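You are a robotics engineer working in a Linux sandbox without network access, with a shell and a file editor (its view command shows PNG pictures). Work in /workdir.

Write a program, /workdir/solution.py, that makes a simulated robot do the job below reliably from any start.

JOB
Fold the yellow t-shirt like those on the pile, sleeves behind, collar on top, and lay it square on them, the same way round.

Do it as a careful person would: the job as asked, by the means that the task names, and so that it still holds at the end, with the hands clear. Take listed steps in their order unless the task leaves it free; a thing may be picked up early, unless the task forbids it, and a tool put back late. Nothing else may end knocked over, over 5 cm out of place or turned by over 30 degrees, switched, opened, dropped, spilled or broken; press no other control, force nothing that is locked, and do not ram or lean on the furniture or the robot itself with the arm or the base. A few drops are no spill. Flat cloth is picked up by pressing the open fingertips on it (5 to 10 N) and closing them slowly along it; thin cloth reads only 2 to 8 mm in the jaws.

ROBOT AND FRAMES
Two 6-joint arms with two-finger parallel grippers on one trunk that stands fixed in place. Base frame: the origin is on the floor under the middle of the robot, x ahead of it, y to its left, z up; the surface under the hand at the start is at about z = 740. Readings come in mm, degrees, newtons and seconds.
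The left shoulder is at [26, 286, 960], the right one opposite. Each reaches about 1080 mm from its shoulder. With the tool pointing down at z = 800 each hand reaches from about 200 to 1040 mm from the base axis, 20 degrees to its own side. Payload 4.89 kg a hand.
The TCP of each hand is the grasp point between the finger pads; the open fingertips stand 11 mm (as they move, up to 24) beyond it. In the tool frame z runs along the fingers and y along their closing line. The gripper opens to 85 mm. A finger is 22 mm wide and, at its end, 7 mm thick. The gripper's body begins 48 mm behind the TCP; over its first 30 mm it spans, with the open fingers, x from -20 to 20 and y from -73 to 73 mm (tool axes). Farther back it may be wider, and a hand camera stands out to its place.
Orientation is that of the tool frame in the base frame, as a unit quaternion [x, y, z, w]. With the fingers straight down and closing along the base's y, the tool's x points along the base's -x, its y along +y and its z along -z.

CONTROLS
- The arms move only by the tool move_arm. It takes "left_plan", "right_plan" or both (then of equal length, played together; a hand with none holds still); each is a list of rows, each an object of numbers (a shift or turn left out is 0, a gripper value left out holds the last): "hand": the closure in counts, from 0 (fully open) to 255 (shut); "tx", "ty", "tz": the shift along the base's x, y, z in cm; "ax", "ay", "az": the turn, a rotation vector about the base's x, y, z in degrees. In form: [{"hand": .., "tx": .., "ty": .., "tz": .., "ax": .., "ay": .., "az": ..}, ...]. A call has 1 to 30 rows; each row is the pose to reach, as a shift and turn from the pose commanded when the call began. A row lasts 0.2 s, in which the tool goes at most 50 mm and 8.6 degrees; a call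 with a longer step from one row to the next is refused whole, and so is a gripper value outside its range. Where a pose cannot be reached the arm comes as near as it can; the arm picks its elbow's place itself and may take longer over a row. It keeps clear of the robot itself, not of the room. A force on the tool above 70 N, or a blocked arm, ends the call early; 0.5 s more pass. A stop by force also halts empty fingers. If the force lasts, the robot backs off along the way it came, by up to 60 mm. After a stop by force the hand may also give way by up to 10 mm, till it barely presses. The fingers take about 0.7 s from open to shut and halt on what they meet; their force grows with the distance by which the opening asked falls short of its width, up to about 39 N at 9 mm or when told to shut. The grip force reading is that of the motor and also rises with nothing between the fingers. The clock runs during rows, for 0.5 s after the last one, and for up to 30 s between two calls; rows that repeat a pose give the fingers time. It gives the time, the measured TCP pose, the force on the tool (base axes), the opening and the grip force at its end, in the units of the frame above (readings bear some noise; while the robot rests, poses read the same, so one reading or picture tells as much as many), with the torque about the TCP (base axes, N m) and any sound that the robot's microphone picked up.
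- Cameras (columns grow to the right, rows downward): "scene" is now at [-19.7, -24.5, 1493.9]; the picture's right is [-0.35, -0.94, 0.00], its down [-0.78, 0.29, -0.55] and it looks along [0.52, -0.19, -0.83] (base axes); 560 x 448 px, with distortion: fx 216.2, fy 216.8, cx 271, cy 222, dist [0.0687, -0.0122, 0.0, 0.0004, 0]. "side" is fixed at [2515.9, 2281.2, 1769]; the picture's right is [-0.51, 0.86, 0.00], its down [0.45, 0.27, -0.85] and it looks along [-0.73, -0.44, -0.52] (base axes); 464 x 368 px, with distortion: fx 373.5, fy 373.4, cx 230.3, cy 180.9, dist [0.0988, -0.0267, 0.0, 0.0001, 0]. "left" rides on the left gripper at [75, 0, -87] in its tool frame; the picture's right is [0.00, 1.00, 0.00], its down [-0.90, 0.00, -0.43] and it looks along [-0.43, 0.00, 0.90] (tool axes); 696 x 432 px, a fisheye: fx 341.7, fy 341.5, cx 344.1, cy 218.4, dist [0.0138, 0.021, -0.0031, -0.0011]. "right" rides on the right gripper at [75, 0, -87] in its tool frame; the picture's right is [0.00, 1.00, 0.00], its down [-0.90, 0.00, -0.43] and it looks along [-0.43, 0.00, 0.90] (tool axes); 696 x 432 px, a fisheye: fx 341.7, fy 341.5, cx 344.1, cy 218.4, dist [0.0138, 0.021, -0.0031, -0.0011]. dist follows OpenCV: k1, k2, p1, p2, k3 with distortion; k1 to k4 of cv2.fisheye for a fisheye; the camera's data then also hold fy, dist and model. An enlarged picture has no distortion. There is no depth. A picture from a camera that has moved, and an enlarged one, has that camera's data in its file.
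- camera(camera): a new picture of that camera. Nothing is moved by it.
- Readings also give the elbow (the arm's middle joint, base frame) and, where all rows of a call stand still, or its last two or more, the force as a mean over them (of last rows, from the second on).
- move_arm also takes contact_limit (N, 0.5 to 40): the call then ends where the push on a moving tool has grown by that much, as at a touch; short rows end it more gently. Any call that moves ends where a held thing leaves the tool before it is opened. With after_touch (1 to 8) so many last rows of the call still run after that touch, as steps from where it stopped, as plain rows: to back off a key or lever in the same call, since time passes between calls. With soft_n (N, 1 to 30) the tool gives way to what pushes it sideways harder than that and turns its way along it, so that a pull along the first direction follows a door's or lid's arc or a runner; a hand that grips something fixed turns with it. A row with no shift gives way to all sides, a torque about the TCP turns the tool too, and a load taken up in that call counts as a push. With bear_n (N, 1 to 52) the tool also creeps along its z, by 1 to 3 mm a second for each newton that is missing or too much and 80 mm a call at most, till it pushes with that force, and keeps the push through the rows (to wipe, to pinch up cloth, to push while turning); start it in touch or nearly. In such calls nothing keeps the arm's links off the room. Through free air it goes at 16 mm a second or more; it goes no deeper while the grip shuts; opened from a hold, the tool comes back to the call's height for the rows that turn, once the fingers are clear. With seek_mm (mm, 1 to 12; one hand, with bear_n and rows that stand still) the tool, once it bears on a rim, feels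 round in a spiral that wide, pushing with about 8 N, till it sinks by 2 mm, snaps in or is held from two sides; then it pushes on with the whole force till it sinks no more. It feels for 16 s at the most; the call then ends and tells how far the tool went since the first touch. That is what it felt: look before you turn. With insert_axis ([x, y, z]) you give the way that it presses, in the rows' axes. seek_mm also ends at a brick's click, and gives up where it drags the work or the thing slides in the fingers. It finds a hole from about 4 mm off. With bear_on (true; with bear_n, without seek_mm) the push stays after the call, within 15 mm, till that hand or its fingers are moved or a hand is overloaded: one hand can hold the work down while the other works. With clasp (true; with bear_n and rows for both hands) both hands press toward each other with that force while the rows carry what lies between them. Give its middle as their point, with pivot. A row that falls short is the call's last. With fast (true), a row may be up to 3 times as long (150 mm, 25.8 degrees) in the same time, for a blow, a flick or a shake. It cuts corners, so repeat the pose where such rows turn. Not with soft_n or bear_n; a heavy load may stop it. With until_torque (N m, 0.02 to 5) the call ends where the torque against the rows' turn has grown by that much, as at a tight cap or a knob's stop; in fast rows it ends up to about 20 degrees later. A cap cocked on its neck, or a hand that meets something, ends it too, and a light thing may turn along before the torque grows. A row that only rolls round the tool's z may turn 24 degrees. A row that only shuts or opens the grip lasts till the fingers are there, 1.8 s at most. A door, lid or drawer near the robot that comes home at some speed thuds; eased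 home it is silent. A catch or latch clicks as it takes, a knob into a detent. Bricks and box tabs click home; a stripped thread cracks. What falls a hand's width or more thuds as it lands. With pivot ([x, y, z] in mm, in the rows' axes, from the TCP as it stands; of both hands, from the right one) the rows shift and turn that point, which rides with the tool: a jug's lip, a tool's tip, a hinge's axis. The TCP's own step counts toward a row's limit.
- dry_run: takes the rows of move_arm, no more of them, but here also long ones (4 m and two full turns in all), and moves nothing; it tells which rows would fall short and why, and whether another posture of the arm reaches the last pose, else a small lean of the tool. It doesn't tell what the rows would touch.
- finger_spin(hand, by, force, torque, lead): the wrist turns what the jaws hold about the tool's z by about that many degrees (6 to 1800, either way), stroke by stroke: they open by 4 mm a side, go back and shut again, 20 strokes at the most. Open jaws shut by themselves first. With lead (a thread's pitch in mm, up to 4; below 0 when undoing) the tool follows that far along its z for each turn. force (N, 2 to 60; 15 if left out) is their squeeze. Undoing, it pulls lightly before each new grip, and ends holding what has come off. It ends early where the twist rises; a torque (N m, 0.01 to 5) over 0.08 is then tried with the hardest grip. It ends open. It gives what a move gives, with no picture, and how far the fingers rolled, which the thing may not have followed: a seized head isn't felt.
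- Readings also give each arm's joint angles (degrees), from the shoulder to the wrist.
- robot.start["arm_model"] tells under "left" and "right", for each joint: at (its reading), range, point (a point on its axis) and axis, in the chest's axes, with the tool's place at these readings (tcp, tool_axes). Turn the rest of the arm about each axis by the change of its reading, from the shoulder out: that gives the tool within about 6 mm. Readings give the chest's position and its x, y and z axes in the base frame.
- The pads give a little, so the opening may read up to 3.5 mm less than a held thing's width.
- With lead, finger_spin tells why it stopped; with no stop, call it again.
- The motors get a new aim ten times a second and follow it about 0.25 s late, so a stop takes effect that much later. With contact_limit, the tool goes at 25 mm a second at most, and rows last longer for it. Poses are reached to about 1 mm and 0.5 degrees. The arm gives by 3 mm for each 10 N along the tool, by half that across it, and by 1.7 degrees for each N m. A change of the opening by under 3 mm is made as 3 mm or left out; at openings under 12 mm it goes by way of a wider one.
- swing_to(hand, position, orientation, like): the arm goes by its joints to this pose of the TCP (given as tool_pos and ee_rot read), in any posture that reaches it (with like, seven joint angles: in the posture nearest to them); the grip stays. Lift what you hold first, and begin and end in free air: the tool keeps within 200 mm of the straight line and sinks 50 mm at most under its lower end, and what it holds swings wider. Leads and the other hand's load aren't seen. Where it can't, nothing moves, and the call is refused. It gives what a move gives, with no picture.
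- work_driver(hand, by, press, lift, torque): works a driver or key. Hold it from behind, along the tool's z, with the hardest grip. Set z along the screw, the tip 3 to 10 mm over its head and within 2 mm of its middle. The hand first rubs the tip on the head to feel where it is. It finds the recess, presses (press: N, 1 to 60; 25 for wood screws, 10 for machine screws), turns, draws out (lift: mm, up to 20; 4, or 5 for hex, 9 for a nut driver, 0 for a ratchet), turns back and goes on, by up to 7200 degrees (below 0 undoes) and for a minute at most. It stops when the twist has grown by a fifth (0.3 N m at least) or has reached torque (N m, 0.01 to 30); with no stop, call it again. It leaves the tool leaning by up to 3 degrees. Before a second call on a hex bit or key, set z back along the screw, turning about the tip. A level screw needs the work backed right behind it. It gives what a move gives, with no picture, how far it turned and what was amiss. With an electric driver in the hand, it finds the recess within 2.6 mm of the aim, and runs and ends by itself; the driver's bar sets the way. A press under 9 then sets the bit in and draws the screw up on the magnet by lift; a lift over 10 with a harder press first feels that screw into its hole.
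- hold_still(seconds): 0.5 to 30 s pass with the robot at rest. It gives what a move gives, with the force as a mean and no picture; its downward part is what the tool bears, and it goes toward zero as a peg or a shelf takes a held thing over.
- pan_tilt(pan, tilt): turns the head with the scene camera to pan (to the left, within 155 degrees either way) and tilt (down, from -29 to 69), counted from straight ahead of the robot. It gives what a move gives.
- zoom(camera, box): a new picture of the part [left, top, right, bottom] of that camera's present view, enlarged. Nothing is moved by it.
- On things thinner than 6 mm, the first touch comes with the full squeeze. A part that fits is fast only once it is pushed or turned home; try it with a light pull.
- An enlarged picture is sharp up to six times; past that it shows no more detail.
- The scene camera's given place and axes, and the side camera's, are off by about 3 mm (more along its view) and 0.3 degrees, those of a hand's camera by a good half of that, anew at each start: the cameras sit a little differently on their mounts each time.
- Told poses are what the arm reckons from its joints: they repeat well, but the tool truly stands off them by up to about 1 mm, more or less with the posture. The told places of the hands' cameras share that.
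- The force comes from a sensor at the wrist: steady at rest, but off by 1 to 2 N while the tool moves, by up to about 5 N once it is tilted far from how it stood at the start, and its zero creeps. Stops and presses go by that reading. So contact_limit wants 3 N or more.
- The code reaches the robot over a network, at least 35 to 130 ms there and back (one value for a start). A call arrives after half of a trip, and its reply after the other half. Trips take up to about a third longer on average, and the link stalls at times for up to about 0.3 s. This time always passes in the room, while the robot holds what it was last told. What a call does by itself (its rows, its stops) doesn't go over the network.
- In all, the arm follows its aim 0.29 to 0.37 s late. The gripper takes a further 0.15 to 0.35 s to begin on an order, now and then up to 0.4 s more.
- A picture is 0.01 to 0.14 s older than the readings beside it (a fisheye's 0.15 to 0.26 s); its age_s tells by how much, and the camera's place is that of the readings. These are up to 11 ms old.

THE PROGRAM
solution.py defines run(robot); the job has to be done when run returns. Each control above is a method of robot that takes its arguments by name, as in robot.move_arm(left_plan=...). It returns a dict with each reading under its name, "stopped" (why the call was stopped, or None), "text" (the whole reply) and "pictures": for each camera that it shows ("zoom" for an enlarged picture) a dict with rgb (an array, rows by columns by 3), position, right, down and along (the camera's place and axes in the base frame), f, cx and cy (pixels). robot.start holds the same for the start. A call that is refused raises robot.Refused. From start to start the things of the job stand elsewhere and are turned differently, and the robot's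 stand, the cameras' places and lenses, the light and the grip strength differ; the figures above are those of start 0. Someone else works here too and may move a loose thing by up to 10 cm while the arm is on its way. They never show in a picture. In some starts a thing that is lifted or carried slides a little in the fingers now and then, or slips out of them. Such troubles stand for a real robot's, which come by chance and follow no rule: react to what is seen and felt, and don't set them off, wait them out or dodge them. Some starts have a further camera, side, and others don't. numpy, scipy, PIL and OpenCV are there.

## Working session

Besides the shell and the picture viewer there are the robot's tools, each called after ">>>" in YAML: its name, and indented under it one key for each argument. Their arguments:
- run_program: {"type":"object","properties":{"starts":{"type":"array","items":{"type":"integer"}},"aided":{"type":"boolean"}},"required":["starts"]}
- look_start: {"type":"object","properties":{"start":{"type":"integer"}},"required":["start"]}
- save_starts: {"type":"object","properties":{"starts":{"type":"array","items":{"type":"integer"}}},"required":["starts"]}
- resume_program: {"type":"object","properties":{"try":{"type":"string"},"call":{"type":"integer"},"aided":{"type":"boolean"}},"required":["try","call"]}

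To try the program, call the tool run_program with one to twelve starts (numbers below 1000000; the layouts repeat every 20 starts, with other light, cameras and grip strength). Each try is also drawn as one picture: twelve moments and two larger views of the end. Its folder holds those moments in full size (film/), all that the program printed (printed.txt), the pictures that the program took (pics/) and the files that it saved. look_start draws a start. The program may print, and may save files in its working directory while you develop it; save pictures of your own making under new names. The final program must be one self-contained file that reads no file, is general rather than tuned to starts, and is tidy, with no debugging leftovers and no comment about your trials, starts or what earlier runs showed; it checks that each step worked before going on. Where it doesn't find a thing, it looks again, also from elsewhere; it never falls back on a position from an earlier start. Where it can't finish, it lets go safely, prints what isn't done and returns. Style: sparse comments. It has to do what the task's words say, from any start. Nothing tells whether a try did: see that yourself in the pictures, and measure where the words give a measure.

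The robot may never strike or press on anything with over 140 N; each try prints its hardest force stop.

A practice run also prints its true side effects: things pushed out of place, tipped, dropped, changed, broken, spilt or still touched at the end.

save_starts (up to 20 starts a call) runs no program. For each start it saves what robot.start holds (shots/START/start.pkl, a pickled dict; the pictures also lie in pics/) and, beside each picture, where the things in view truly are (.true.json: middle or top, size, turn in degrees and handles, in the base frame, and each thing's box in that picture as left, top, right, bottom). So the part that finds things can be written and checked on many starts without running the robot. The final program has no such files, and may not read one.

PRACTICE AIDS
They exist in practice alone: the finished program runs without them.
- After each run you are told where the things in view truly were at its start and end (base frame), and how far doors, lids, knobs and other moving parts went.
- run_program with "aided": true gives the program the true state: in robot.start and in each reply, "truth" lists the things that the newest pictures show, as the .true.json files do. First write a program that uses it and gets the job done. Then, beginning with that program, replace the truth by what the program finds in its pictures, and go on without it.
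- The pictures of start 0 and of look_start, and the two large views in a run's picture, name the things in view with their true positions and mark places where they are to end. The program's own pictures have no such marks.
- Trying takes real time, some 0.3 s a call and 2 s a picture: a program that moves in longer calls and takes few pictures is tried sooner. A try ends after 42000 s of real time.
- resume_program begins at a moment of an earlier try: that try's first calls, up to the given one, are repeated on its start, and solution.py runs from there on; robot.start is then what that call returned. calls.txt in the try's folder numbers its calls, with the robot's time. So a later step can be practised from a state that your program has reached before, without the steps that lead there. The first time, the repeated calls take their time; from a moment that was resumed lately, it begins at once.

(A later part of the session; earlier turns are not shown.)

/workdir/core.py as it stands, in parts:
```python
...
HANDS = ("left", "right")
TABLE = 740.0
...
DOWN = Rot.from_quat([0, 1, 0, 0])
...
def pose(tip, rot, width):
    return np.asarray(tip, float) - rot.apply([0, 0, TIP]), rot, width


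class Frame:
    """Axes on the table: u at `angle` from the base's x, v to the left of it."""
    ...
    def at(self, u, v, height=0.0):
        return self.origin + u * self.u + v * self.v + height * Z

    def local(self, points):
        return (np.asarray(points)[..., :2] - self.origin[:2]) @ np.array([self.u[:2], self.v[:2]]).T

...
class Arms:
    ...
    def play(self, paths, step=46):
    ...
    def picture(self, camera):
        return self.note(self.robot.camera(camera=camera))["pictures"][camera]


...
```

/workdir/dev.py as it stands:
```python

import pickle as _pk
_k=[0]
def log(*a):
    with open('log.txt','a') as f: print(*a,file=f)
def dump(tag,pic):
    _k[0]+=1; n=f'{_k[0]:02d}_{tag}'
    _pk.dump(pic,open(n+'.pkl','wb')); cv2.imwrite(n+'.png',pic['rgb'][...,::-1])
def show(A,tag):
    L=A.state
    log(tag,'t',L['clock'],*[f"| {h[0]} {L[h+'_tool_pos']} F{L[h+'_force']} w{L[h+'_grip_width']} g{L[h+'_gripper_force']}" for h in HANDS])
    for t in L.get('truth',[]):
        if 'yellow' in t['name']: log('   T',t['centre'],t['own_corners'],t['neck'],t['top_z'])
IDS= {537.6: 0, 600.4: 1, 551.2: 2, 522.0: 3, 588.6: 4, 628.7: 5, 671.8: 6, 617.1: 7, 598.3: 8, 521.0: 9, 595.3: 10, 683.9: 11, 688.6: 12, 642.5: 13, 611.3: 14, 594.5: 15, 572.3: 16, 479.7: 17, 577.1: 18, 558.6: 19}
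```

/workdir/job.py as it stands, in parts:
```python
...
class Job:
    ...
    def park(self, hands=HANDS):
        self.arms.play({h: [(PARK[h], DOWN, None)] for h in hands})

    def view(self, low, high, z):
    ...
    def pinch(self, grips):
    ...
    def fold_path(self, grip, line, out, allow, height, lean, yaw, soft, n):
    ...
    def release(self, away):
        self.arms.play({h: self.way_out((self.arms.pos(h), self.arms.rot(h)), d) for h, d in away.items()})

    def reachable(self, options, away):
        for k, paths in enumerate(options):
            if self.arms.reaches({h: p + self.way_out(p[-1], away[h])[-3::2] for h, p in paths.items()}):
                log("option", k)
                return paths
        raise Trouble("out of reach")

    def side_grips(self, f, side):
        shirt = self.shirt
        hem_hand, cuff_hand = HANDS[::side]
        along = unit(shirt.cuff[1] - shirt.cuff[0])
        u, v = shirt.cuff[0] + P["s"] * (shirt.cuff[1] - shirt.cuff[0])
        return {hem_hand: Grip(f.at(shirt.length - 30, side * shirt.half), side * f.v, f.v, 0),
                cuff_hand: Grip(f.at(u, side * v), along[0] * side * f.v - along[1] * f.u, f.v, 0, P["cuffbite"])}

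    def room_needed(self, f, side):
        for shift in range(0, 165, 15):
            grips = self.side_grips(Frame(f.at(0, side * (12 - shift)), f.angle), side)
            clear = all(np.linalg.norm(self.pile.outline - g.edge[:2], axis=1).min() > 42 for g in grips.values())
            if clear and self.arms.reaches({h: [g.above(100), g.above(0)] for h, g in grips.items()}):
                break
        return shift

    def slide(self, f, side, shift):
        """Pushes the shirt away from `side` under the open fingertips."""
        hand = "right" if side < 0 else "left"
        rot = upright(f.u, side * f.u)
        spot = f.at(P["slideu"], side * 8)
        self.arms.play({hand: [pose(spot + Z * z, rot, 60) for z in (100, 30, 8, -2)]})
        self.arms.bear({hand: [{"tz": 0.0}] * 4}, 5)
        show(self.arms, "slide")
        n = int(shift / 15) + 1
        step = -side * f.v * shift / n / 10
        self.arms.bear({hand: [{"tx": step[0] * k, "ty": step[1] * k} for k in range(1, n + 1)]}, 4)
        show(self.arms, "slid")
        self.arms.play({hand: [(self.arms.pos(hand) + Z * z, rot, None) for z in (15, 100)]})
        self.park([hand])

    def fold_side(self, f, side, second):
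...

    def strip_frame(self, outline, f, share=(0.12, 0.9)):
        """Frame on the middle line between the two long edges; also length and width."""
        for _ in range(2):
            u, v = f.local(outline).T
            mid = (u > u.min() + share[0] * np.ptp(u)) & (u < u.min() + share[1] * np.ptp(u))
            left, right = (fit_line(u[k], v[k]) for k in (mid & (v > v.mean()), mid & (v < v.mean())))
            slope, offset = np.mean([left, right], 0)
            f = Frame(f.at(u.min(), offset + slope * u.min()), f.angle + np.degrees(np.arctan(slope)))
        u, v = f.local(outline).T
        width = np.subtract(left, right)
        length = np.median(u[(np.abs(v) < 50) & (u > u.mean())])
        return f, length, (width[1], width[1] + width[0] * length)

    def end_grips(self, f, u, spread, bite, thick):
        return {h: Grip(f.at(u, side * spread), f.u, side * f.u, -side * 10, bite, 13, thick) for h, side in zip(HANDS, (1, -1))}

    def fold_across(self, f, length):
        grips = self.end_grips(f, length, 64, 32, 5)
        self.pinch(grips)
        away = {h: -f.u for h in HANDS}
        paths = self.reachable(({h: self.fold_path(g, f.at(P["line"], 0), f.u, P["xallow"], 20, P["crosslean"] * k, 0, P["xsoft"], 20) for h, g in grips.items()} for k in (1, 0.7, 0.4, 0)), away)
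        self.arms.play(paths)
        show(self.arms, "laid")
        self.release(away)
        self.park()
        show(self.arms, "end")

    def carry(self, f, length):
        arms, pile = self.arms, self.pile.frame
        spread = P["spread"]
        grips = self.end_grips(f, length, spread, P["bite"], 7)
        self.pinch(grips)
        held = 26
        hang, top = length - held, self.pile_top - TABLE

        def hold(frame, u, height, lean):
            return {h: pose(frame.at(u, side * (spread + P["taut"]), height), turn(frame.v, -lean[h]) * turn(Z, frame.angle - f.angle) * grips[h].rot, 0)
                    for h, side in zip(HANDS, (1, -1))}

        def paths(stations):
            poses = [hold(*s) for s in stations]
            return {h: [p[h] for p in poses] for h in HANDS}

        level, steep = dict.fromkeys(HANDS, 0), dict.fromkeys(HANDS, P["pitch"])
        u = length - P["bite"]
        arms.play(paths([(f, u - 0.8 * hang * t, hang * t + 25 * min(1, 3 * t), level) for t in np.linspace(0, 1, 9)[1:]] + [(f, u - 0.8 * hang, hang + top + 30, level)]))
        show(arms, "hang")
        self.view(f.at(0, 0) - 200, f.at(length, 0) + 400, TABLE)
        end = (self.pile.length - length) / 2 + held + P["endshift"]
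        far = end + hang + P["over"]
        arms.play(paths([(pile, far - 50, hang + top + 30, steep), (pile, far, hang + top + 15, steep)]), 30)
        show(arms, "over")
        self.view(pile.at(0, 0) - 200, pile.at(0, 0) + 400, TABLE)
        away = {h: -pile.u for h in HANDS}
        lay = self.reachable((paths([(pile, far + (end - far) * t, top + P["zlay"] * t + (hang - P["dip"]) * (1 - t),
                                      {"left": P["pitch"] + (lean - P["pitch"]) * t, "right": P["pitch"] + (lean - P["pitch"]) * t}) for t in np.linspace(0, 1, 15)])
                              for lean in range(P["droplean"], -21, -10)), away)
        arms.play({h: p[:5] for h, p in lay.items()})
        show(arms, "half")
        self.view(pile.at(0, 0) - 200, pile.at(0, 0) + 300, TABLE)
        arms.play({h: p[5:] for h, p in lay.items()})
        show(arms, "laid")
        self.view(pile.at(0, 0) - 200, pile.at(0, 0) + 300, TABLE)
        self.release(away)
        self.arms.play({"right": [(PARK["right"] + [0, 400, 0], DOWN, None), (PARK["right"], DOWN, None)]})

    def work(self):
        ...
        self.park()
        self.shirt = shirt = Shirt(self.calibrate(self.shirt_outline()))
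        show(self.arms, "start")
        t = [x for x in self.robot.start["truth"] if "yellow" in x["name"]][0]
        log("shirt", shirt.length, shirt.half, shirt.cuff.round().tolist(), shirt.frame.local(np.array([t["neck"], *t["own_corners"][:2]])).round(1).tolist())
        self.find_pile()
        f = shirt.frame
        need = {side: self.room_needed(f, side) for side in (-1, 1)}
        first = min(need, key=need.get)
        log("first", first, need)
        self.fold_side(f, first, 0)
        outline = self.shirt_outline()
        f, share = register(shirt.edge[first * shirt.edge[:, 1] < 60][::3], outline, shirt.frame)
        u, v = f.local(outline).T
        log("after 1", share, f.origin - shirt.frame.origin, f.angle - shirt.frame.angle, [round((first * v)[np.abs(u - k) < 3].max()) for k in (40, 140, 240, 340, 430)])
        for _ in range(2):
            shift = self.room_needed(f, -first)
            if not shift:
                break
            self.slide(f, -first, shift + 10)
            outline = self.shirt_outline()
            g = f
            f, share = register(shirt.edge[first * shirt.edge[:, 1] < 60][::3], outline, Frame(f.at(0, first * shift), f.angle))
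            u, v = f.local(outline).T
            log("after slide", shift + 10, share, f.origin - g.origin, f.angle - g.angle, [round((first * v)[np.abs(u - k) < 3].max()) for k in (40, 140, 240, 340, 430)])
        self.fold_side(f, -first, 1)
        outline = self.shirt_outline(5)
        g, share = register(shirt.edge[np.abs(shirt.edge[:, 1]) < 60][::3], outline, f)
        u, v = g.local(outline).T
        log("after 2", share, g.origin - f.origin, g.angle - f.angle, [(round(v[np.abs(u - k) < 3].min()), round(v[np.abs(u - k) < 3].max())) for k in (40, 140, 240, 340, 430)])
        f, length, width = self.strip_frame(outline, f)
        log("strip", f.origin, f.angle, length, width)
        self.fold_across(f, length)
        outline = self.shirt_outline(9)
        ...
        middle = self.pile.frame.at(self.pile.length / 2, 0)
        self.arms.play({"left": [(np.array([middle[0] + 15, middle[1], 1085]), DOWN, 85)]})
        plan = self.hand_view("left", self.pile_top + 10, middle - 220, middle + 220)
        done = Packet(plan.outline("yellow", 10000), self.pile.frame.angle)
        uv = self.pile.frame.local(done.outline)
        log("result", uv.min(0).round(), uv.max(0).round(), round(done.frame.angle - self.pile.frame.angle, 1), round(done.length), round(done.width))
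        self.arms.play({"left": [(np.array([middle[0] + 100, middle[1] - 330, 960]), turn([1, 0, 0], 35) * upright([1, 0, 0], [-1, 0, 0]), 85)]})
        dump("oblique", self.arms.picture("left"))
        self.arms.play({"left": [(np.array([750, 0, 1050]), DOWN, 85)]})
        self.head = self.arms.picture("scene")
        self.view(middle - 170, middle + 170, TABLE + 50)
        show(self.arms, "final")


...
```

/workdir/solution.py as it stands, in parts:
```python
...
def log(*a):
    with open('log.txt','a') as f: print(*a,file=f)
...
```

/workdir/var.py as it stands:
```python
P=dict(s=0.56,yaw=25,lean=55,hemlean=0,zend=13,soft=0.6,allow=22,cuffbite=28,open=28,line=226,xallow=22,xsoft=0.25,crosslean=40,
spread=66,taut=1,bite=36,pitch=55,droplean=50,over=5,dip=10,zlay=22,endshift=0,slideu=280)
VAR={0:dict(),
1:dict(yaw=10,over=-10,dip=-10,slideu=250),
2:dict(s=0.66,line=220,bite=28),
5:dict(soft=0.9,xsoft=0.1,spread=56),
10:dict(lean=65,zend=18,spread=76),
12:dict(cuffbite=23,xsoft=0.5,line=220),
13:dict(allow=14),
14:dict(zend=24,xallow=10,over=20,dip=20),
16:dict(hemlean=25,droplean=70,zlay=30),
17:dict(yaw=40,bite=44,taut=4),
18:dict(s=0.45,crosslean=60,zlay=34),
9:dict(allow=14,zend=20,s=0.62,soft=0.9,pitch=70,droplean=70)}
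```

View /workdir/v/a.png

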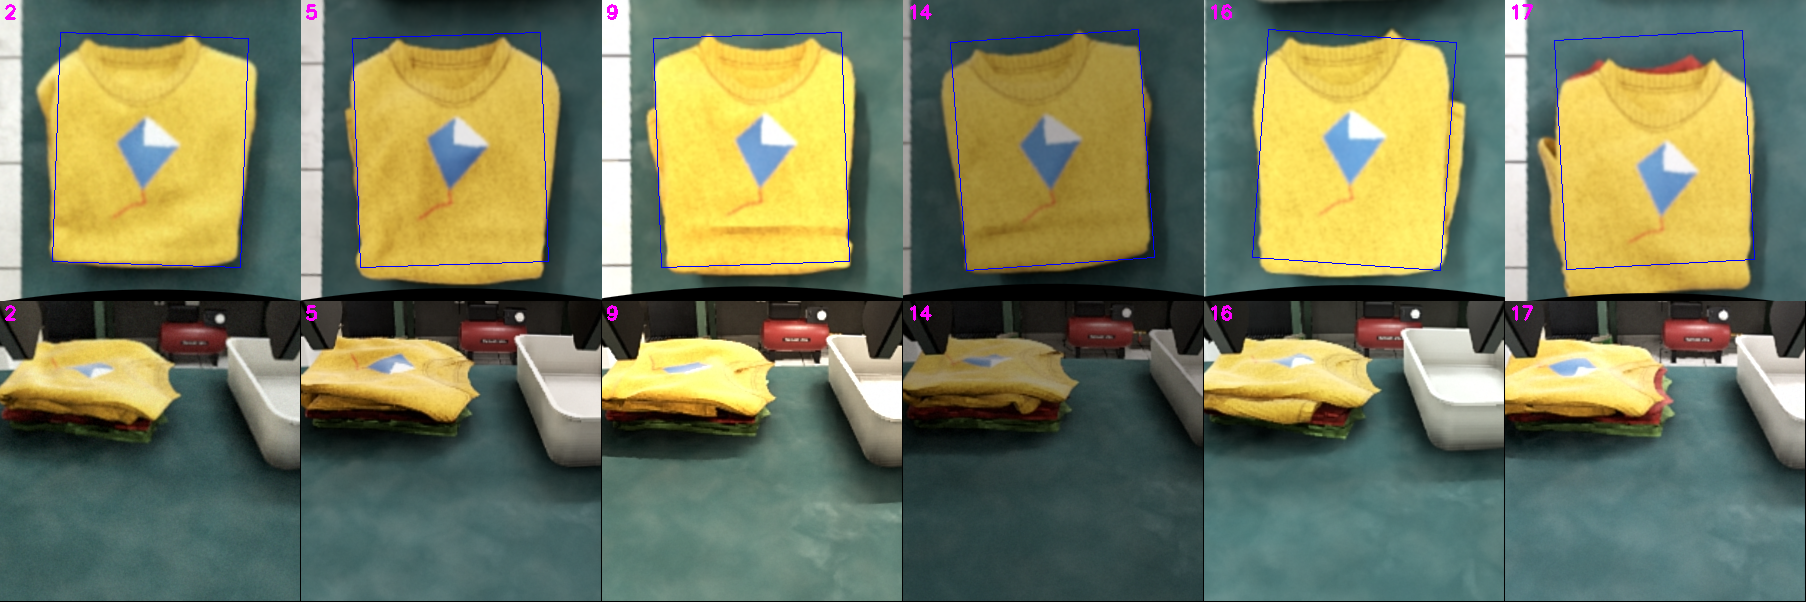

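View /workdir/v/b.png

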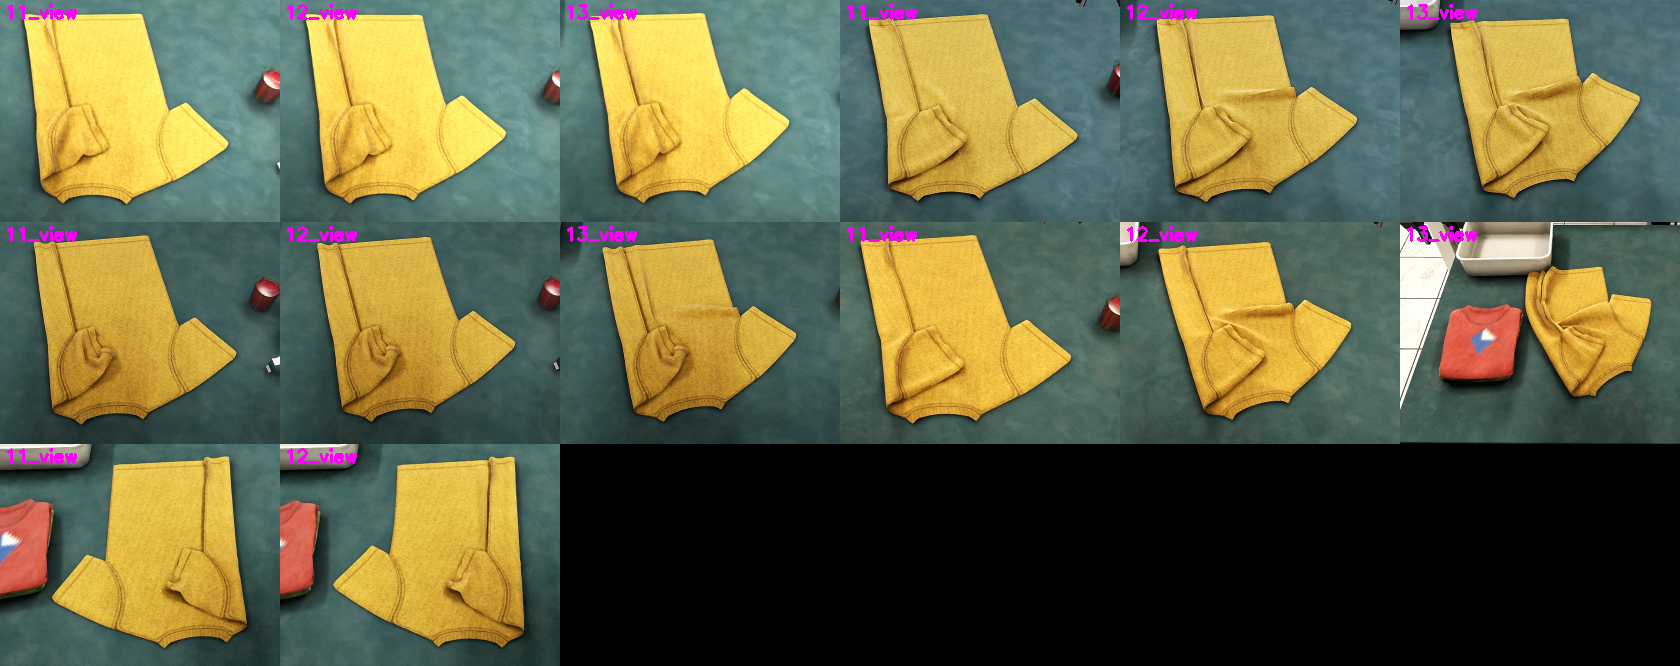

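```bash
cd /workdir && cat > t7.py <<'E'
import sys,re,numpy as np,ast
from solution import *
def states(run,s):
    L=open(f'runs/{run}_start{s}/log.txt').read().splitlines(); out=[]
    for a,b in zip(L,L[1:]):
        if b.startswith('   T'):
            n=[float(x) for x in re.findall(r'-?[\d.]+',b)]
            out.append((a.split()[0],np.array(n[:3]),np.array(n[3:15]).reshape(4,3),np.array(n[15:18]),n[18],a))
    return out
if __name__=='__main__':
  for s in sys.argv[2].split(','):
    S=states(sys.argv[1],s); k=[i for i,x in enumerate(S) if x[0]=='end']
    print(s,' '.join(f"{x[0]}:{x[2][0,1]-x[1][1]:.0f},{x[2][1,1]-x[1][1]:.0f}" for x in S[k[1]:] if x[0] not in('press','closed')),'| hang z',[ (round(x[2][:2,2].mean()-782),round(x[3][2]-782),round(x[3][0]-float(re.findall(r'-?[\d.]+',x[5])[1]))) for x in S if x[0] in('over','half')])
E
python3 t7.py 009 2,5,9,14,16,17,18;  grep -E '^(press|closed)' runs/009_start{2,17}/log.txt | cut -d: -f2 | cut -c1-140 | sed -n '5,8p;13,16p'
```

```text
2 end:69,-21 laid:41,-50 end:40,-54 hang:81,-68 over:81,-74 half:81,-74 laid:84,-85 final:85,-84 | hang z [(20, 16, 73), (-17, -40, 104)]
5 end:61,-41 laid:40,-53 end:41,-61 hang:59,-67 over:59,-57 half:60,-57 laid:64,-58 final:64,-58 | hang z [(56, 28, 57), (1, -34, 92)]
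9 end:65,-26 laid:33,-57 end:35,-59 hang:66,-59 over:70,-60 half:74,-60 laid:78,-54 final:78,-55 | hang z [(62, 29, 40), (1, -40, 95)]
14 end:81,-15 laid:32,-69 end:25,-72 hang:50,-75 over:50,-68 half:58,-67 laid:73,-69 final:72,-70 | hang z [(38, 21, 38), (-15, -40, 85)]
16 end:57,-51 laid:54,-52 end:53,-52 hang:71,-65 over:74,-74 half:73,-75 laid:69,-91 final:69,-92 | hang z [(54, 24, 50), (2, -40, 85)]
17 end:84,-22 laid:53,-55 end:55,-53 hang:104,-63 over:96,-58 half:91,-57 laid:128,-55 final:127,-55 | hang z [(58, 38, 57), (-2, -24, 90)]
18 end:42,-40 laid:37,-57 end:35,-50 hang:75,-75 over:73,-78 half:82,-69 laid:98,-65 final:99,-65 | hang z [(54, 21, 43), (1, -40, 100)]
press t 61.9 | l [705.9, -15.7, 765.8] F[-0.9, -0.4, 4.0] w46.0 g1.0 | r [713.5, -150.1, 767.1] F[0.8, 0.1, 2.5] w44.8 g0.8
closed t 64.0 | l [686.0, -18.2, 768.2] F[0.8, -0.3, 7.8] w4.0 g7.8 | r [694.2, -151.4, 768.8] F[2.1, 0.0, 7.7] w4.0 g6.7
press t 82.4 | l [472.8, -37.8, 771.8] F[-1.1, -0.9, 4.6] w41.2 g0.5 | r [490.3, -177.0, 771.9] F[0.8, -0.2, 3.8] w40.9 g0.1
closed t 84.5 | l [455.0, -39.8, 772.7] F[1.3, -1.0, 7.3] w6.8 g13.7 | r [472.5, -177.2, 772.3] F[2.2, 0.7, 7.6] w4.4 g30.5
press t 61.2 | l [776.5, 154.4, 766.8] F[0.6, 0.9, 4.6] w45.1 g1.2 | r [790.5, 21.1, 766.5] F[0.5, -0.4, 7.0] w46.0 g1.1
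closed t 63.9 | l [757.1, 152.2, 769.1] F[3.4, 0.7, 8.3] w5.2 g5.5 | r [770.4, 20.1, 769.5] F[1.8, 0.0, 8.7] w4.3 g11.4
press t 81.4 | l [551.2, 137.4, 769.0] F[0.6, 0.6, 2.6] w58.3 g0.2 | r [560.0, 0.3, 768.6] F[0.4, -0.7, 3.3] w58.0 g0.9
closed t 84.8 | l [524.5, 135.6, 772.2] F[2.1, -1.4, 10.0] w7.6 g26.4 | r [533.8, -0.5, 773.1] F[2.6, 0.8, 7.9] w7.9 g38.7
```

```bash
cd /workdir && cp job.py job_009.py && python3 - <<'E'
s=open('job.py').read()
a=s.index('    def slide('); b=s.index('    def strip_frame(')
s=s[:a]+'''    def fold_side(self, f, side, second, shift=0):
        hem_hand, cuff_hand = HANDS[::side]
        out = side * f.v
        grips = self.side_grips(f, side)
        self.pinch(grips)
        if shift:
            self.arms.play({h: [pose(g.held + out * s + Z * z, g.rot, 0) for s, z in ((-4, 25), (-P["short"], P["towz"]), (shift - P["short"], P["towz"]))] for h, g in grips.items()}, 24)
            show(self.arms, "towed")
            self.view(f.at(0, 0) - 330, f.at(450, 0) + 400, TABLE)
            for g in grips.values():
                g.edge += out * shift
        line = f.at(0, side * (P["side"] + shift))
        away = {hem_hand: -out, cuff_hand: -out}
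        skip = 3 if shift else 0
        paths = self.reachable(({hem_hand: self.fold_path(grips[hem_hand], line, out, P["hemallow"], P["hemz"], 0, 0, P["soft"], 14)[skip:],
                 cuff_hand: self.fold_path(grips[cuff_hand], line, out, P["allow"], P["zend"] + 5 * second, P["lean"] * k, side * P["yaw"], P["soft"], 14)[skip:]} for k in (1, 0.75, 0.5, 0)), away)
        self.arms.play(paths)
        show(self.arms, "laid")
        self.release(away)
        self.park()
        show(self.arms, "end")

'''+s[b:]
s=s.replace('''        first = min(need, key=need.get)
''','''        first = min(need, key=need.get) if min(need.values()) == 0 else 1
''')
s=s.replace('self.fold_side(f, first, 0)','self.fold_side(f, first, 0, need[-first])')
s=s.replace('[::3], outline, shirt.frame)','[::3], outline, Frame(f.at(0, first * need[-first]), f.angle))')
s=s.replace('share, f.origin - shirt.frame.origin,','share, shirt.frame.local(f.origin).round(1),')
a=s.index('        for _ in range(2):\n            shift = self.room_needed'); b=s.index('        self.fold_side(f, -first, 1)')
s=s[:a]+'        log("still", self.room_needed(f, -first))\n'+s[b:]
s=s.replace("held = 26",'held = P["bite"] - 1').replace("(self.pile.length - length) / 2 + held","(self.pile.length - length - 8) / 2 + held")
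s=s.replace("self.end_grips(f, length, 64, 32, 5)",'self.end_grips(f, length, P["xspread"], 32, 5)')
s=s.replace('''        self.arms.play({"left": [(np.array([750, 0, 1050]), DOWN, 85)]})
        self.head = self.arms.picture("scene")
        self.view(middle - 170, middle + 170, TABLE + 50)
''','')
s=s.replace('''        self.view(pile.at(0, 0) - 200, pile.at(0, 0) + 400, TABLE)
''','').replace('''        self.view(pile.at(0, 0) - 200, pile.at(0, 0) + 300, TABLE)
''','')
open('job.py','w').write(s)
open('var.py','w').write('''P=dict(s=0.64,yaw=15,lean=50,zend=14,soft=0.7,allow=16,cuffbite=28,open=28,side=85,hemallow=0,hemz=13,short=22,towz=85,
line=218,xallow=16,xsoft=0.25,crosslean=40,xspread=58,
spread=60,taut=1,bite=30,pitch=55,droplean=30,over=-15,dip=0,zlay=22,endshift=0)
VAR={0:dict(),
1:dict(over=-35,dip=-10),
3:dict(hemallow=-12,over=5),
6:dict(hemz=20,xspread=66),
10:dict(side=81),
11:dict(xspread=50,spread=54,towz=60,short=14),
12:dict(s=0.72,droplean=0),
13:dict(yaw=0),
8:dict(hemallow=10,side=80,allow=24),
19:dict(bite=25,over=-35,dip=-10),
17:dict(spread=66,xspread=66,hemallow=-8),
18:dict(soft=1.0,yaw=25,line=214)}
''')
E
cat core.py dev.py var.py job.py > solution.py && python3 -c "import solution"
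```

```text
(no output)
```

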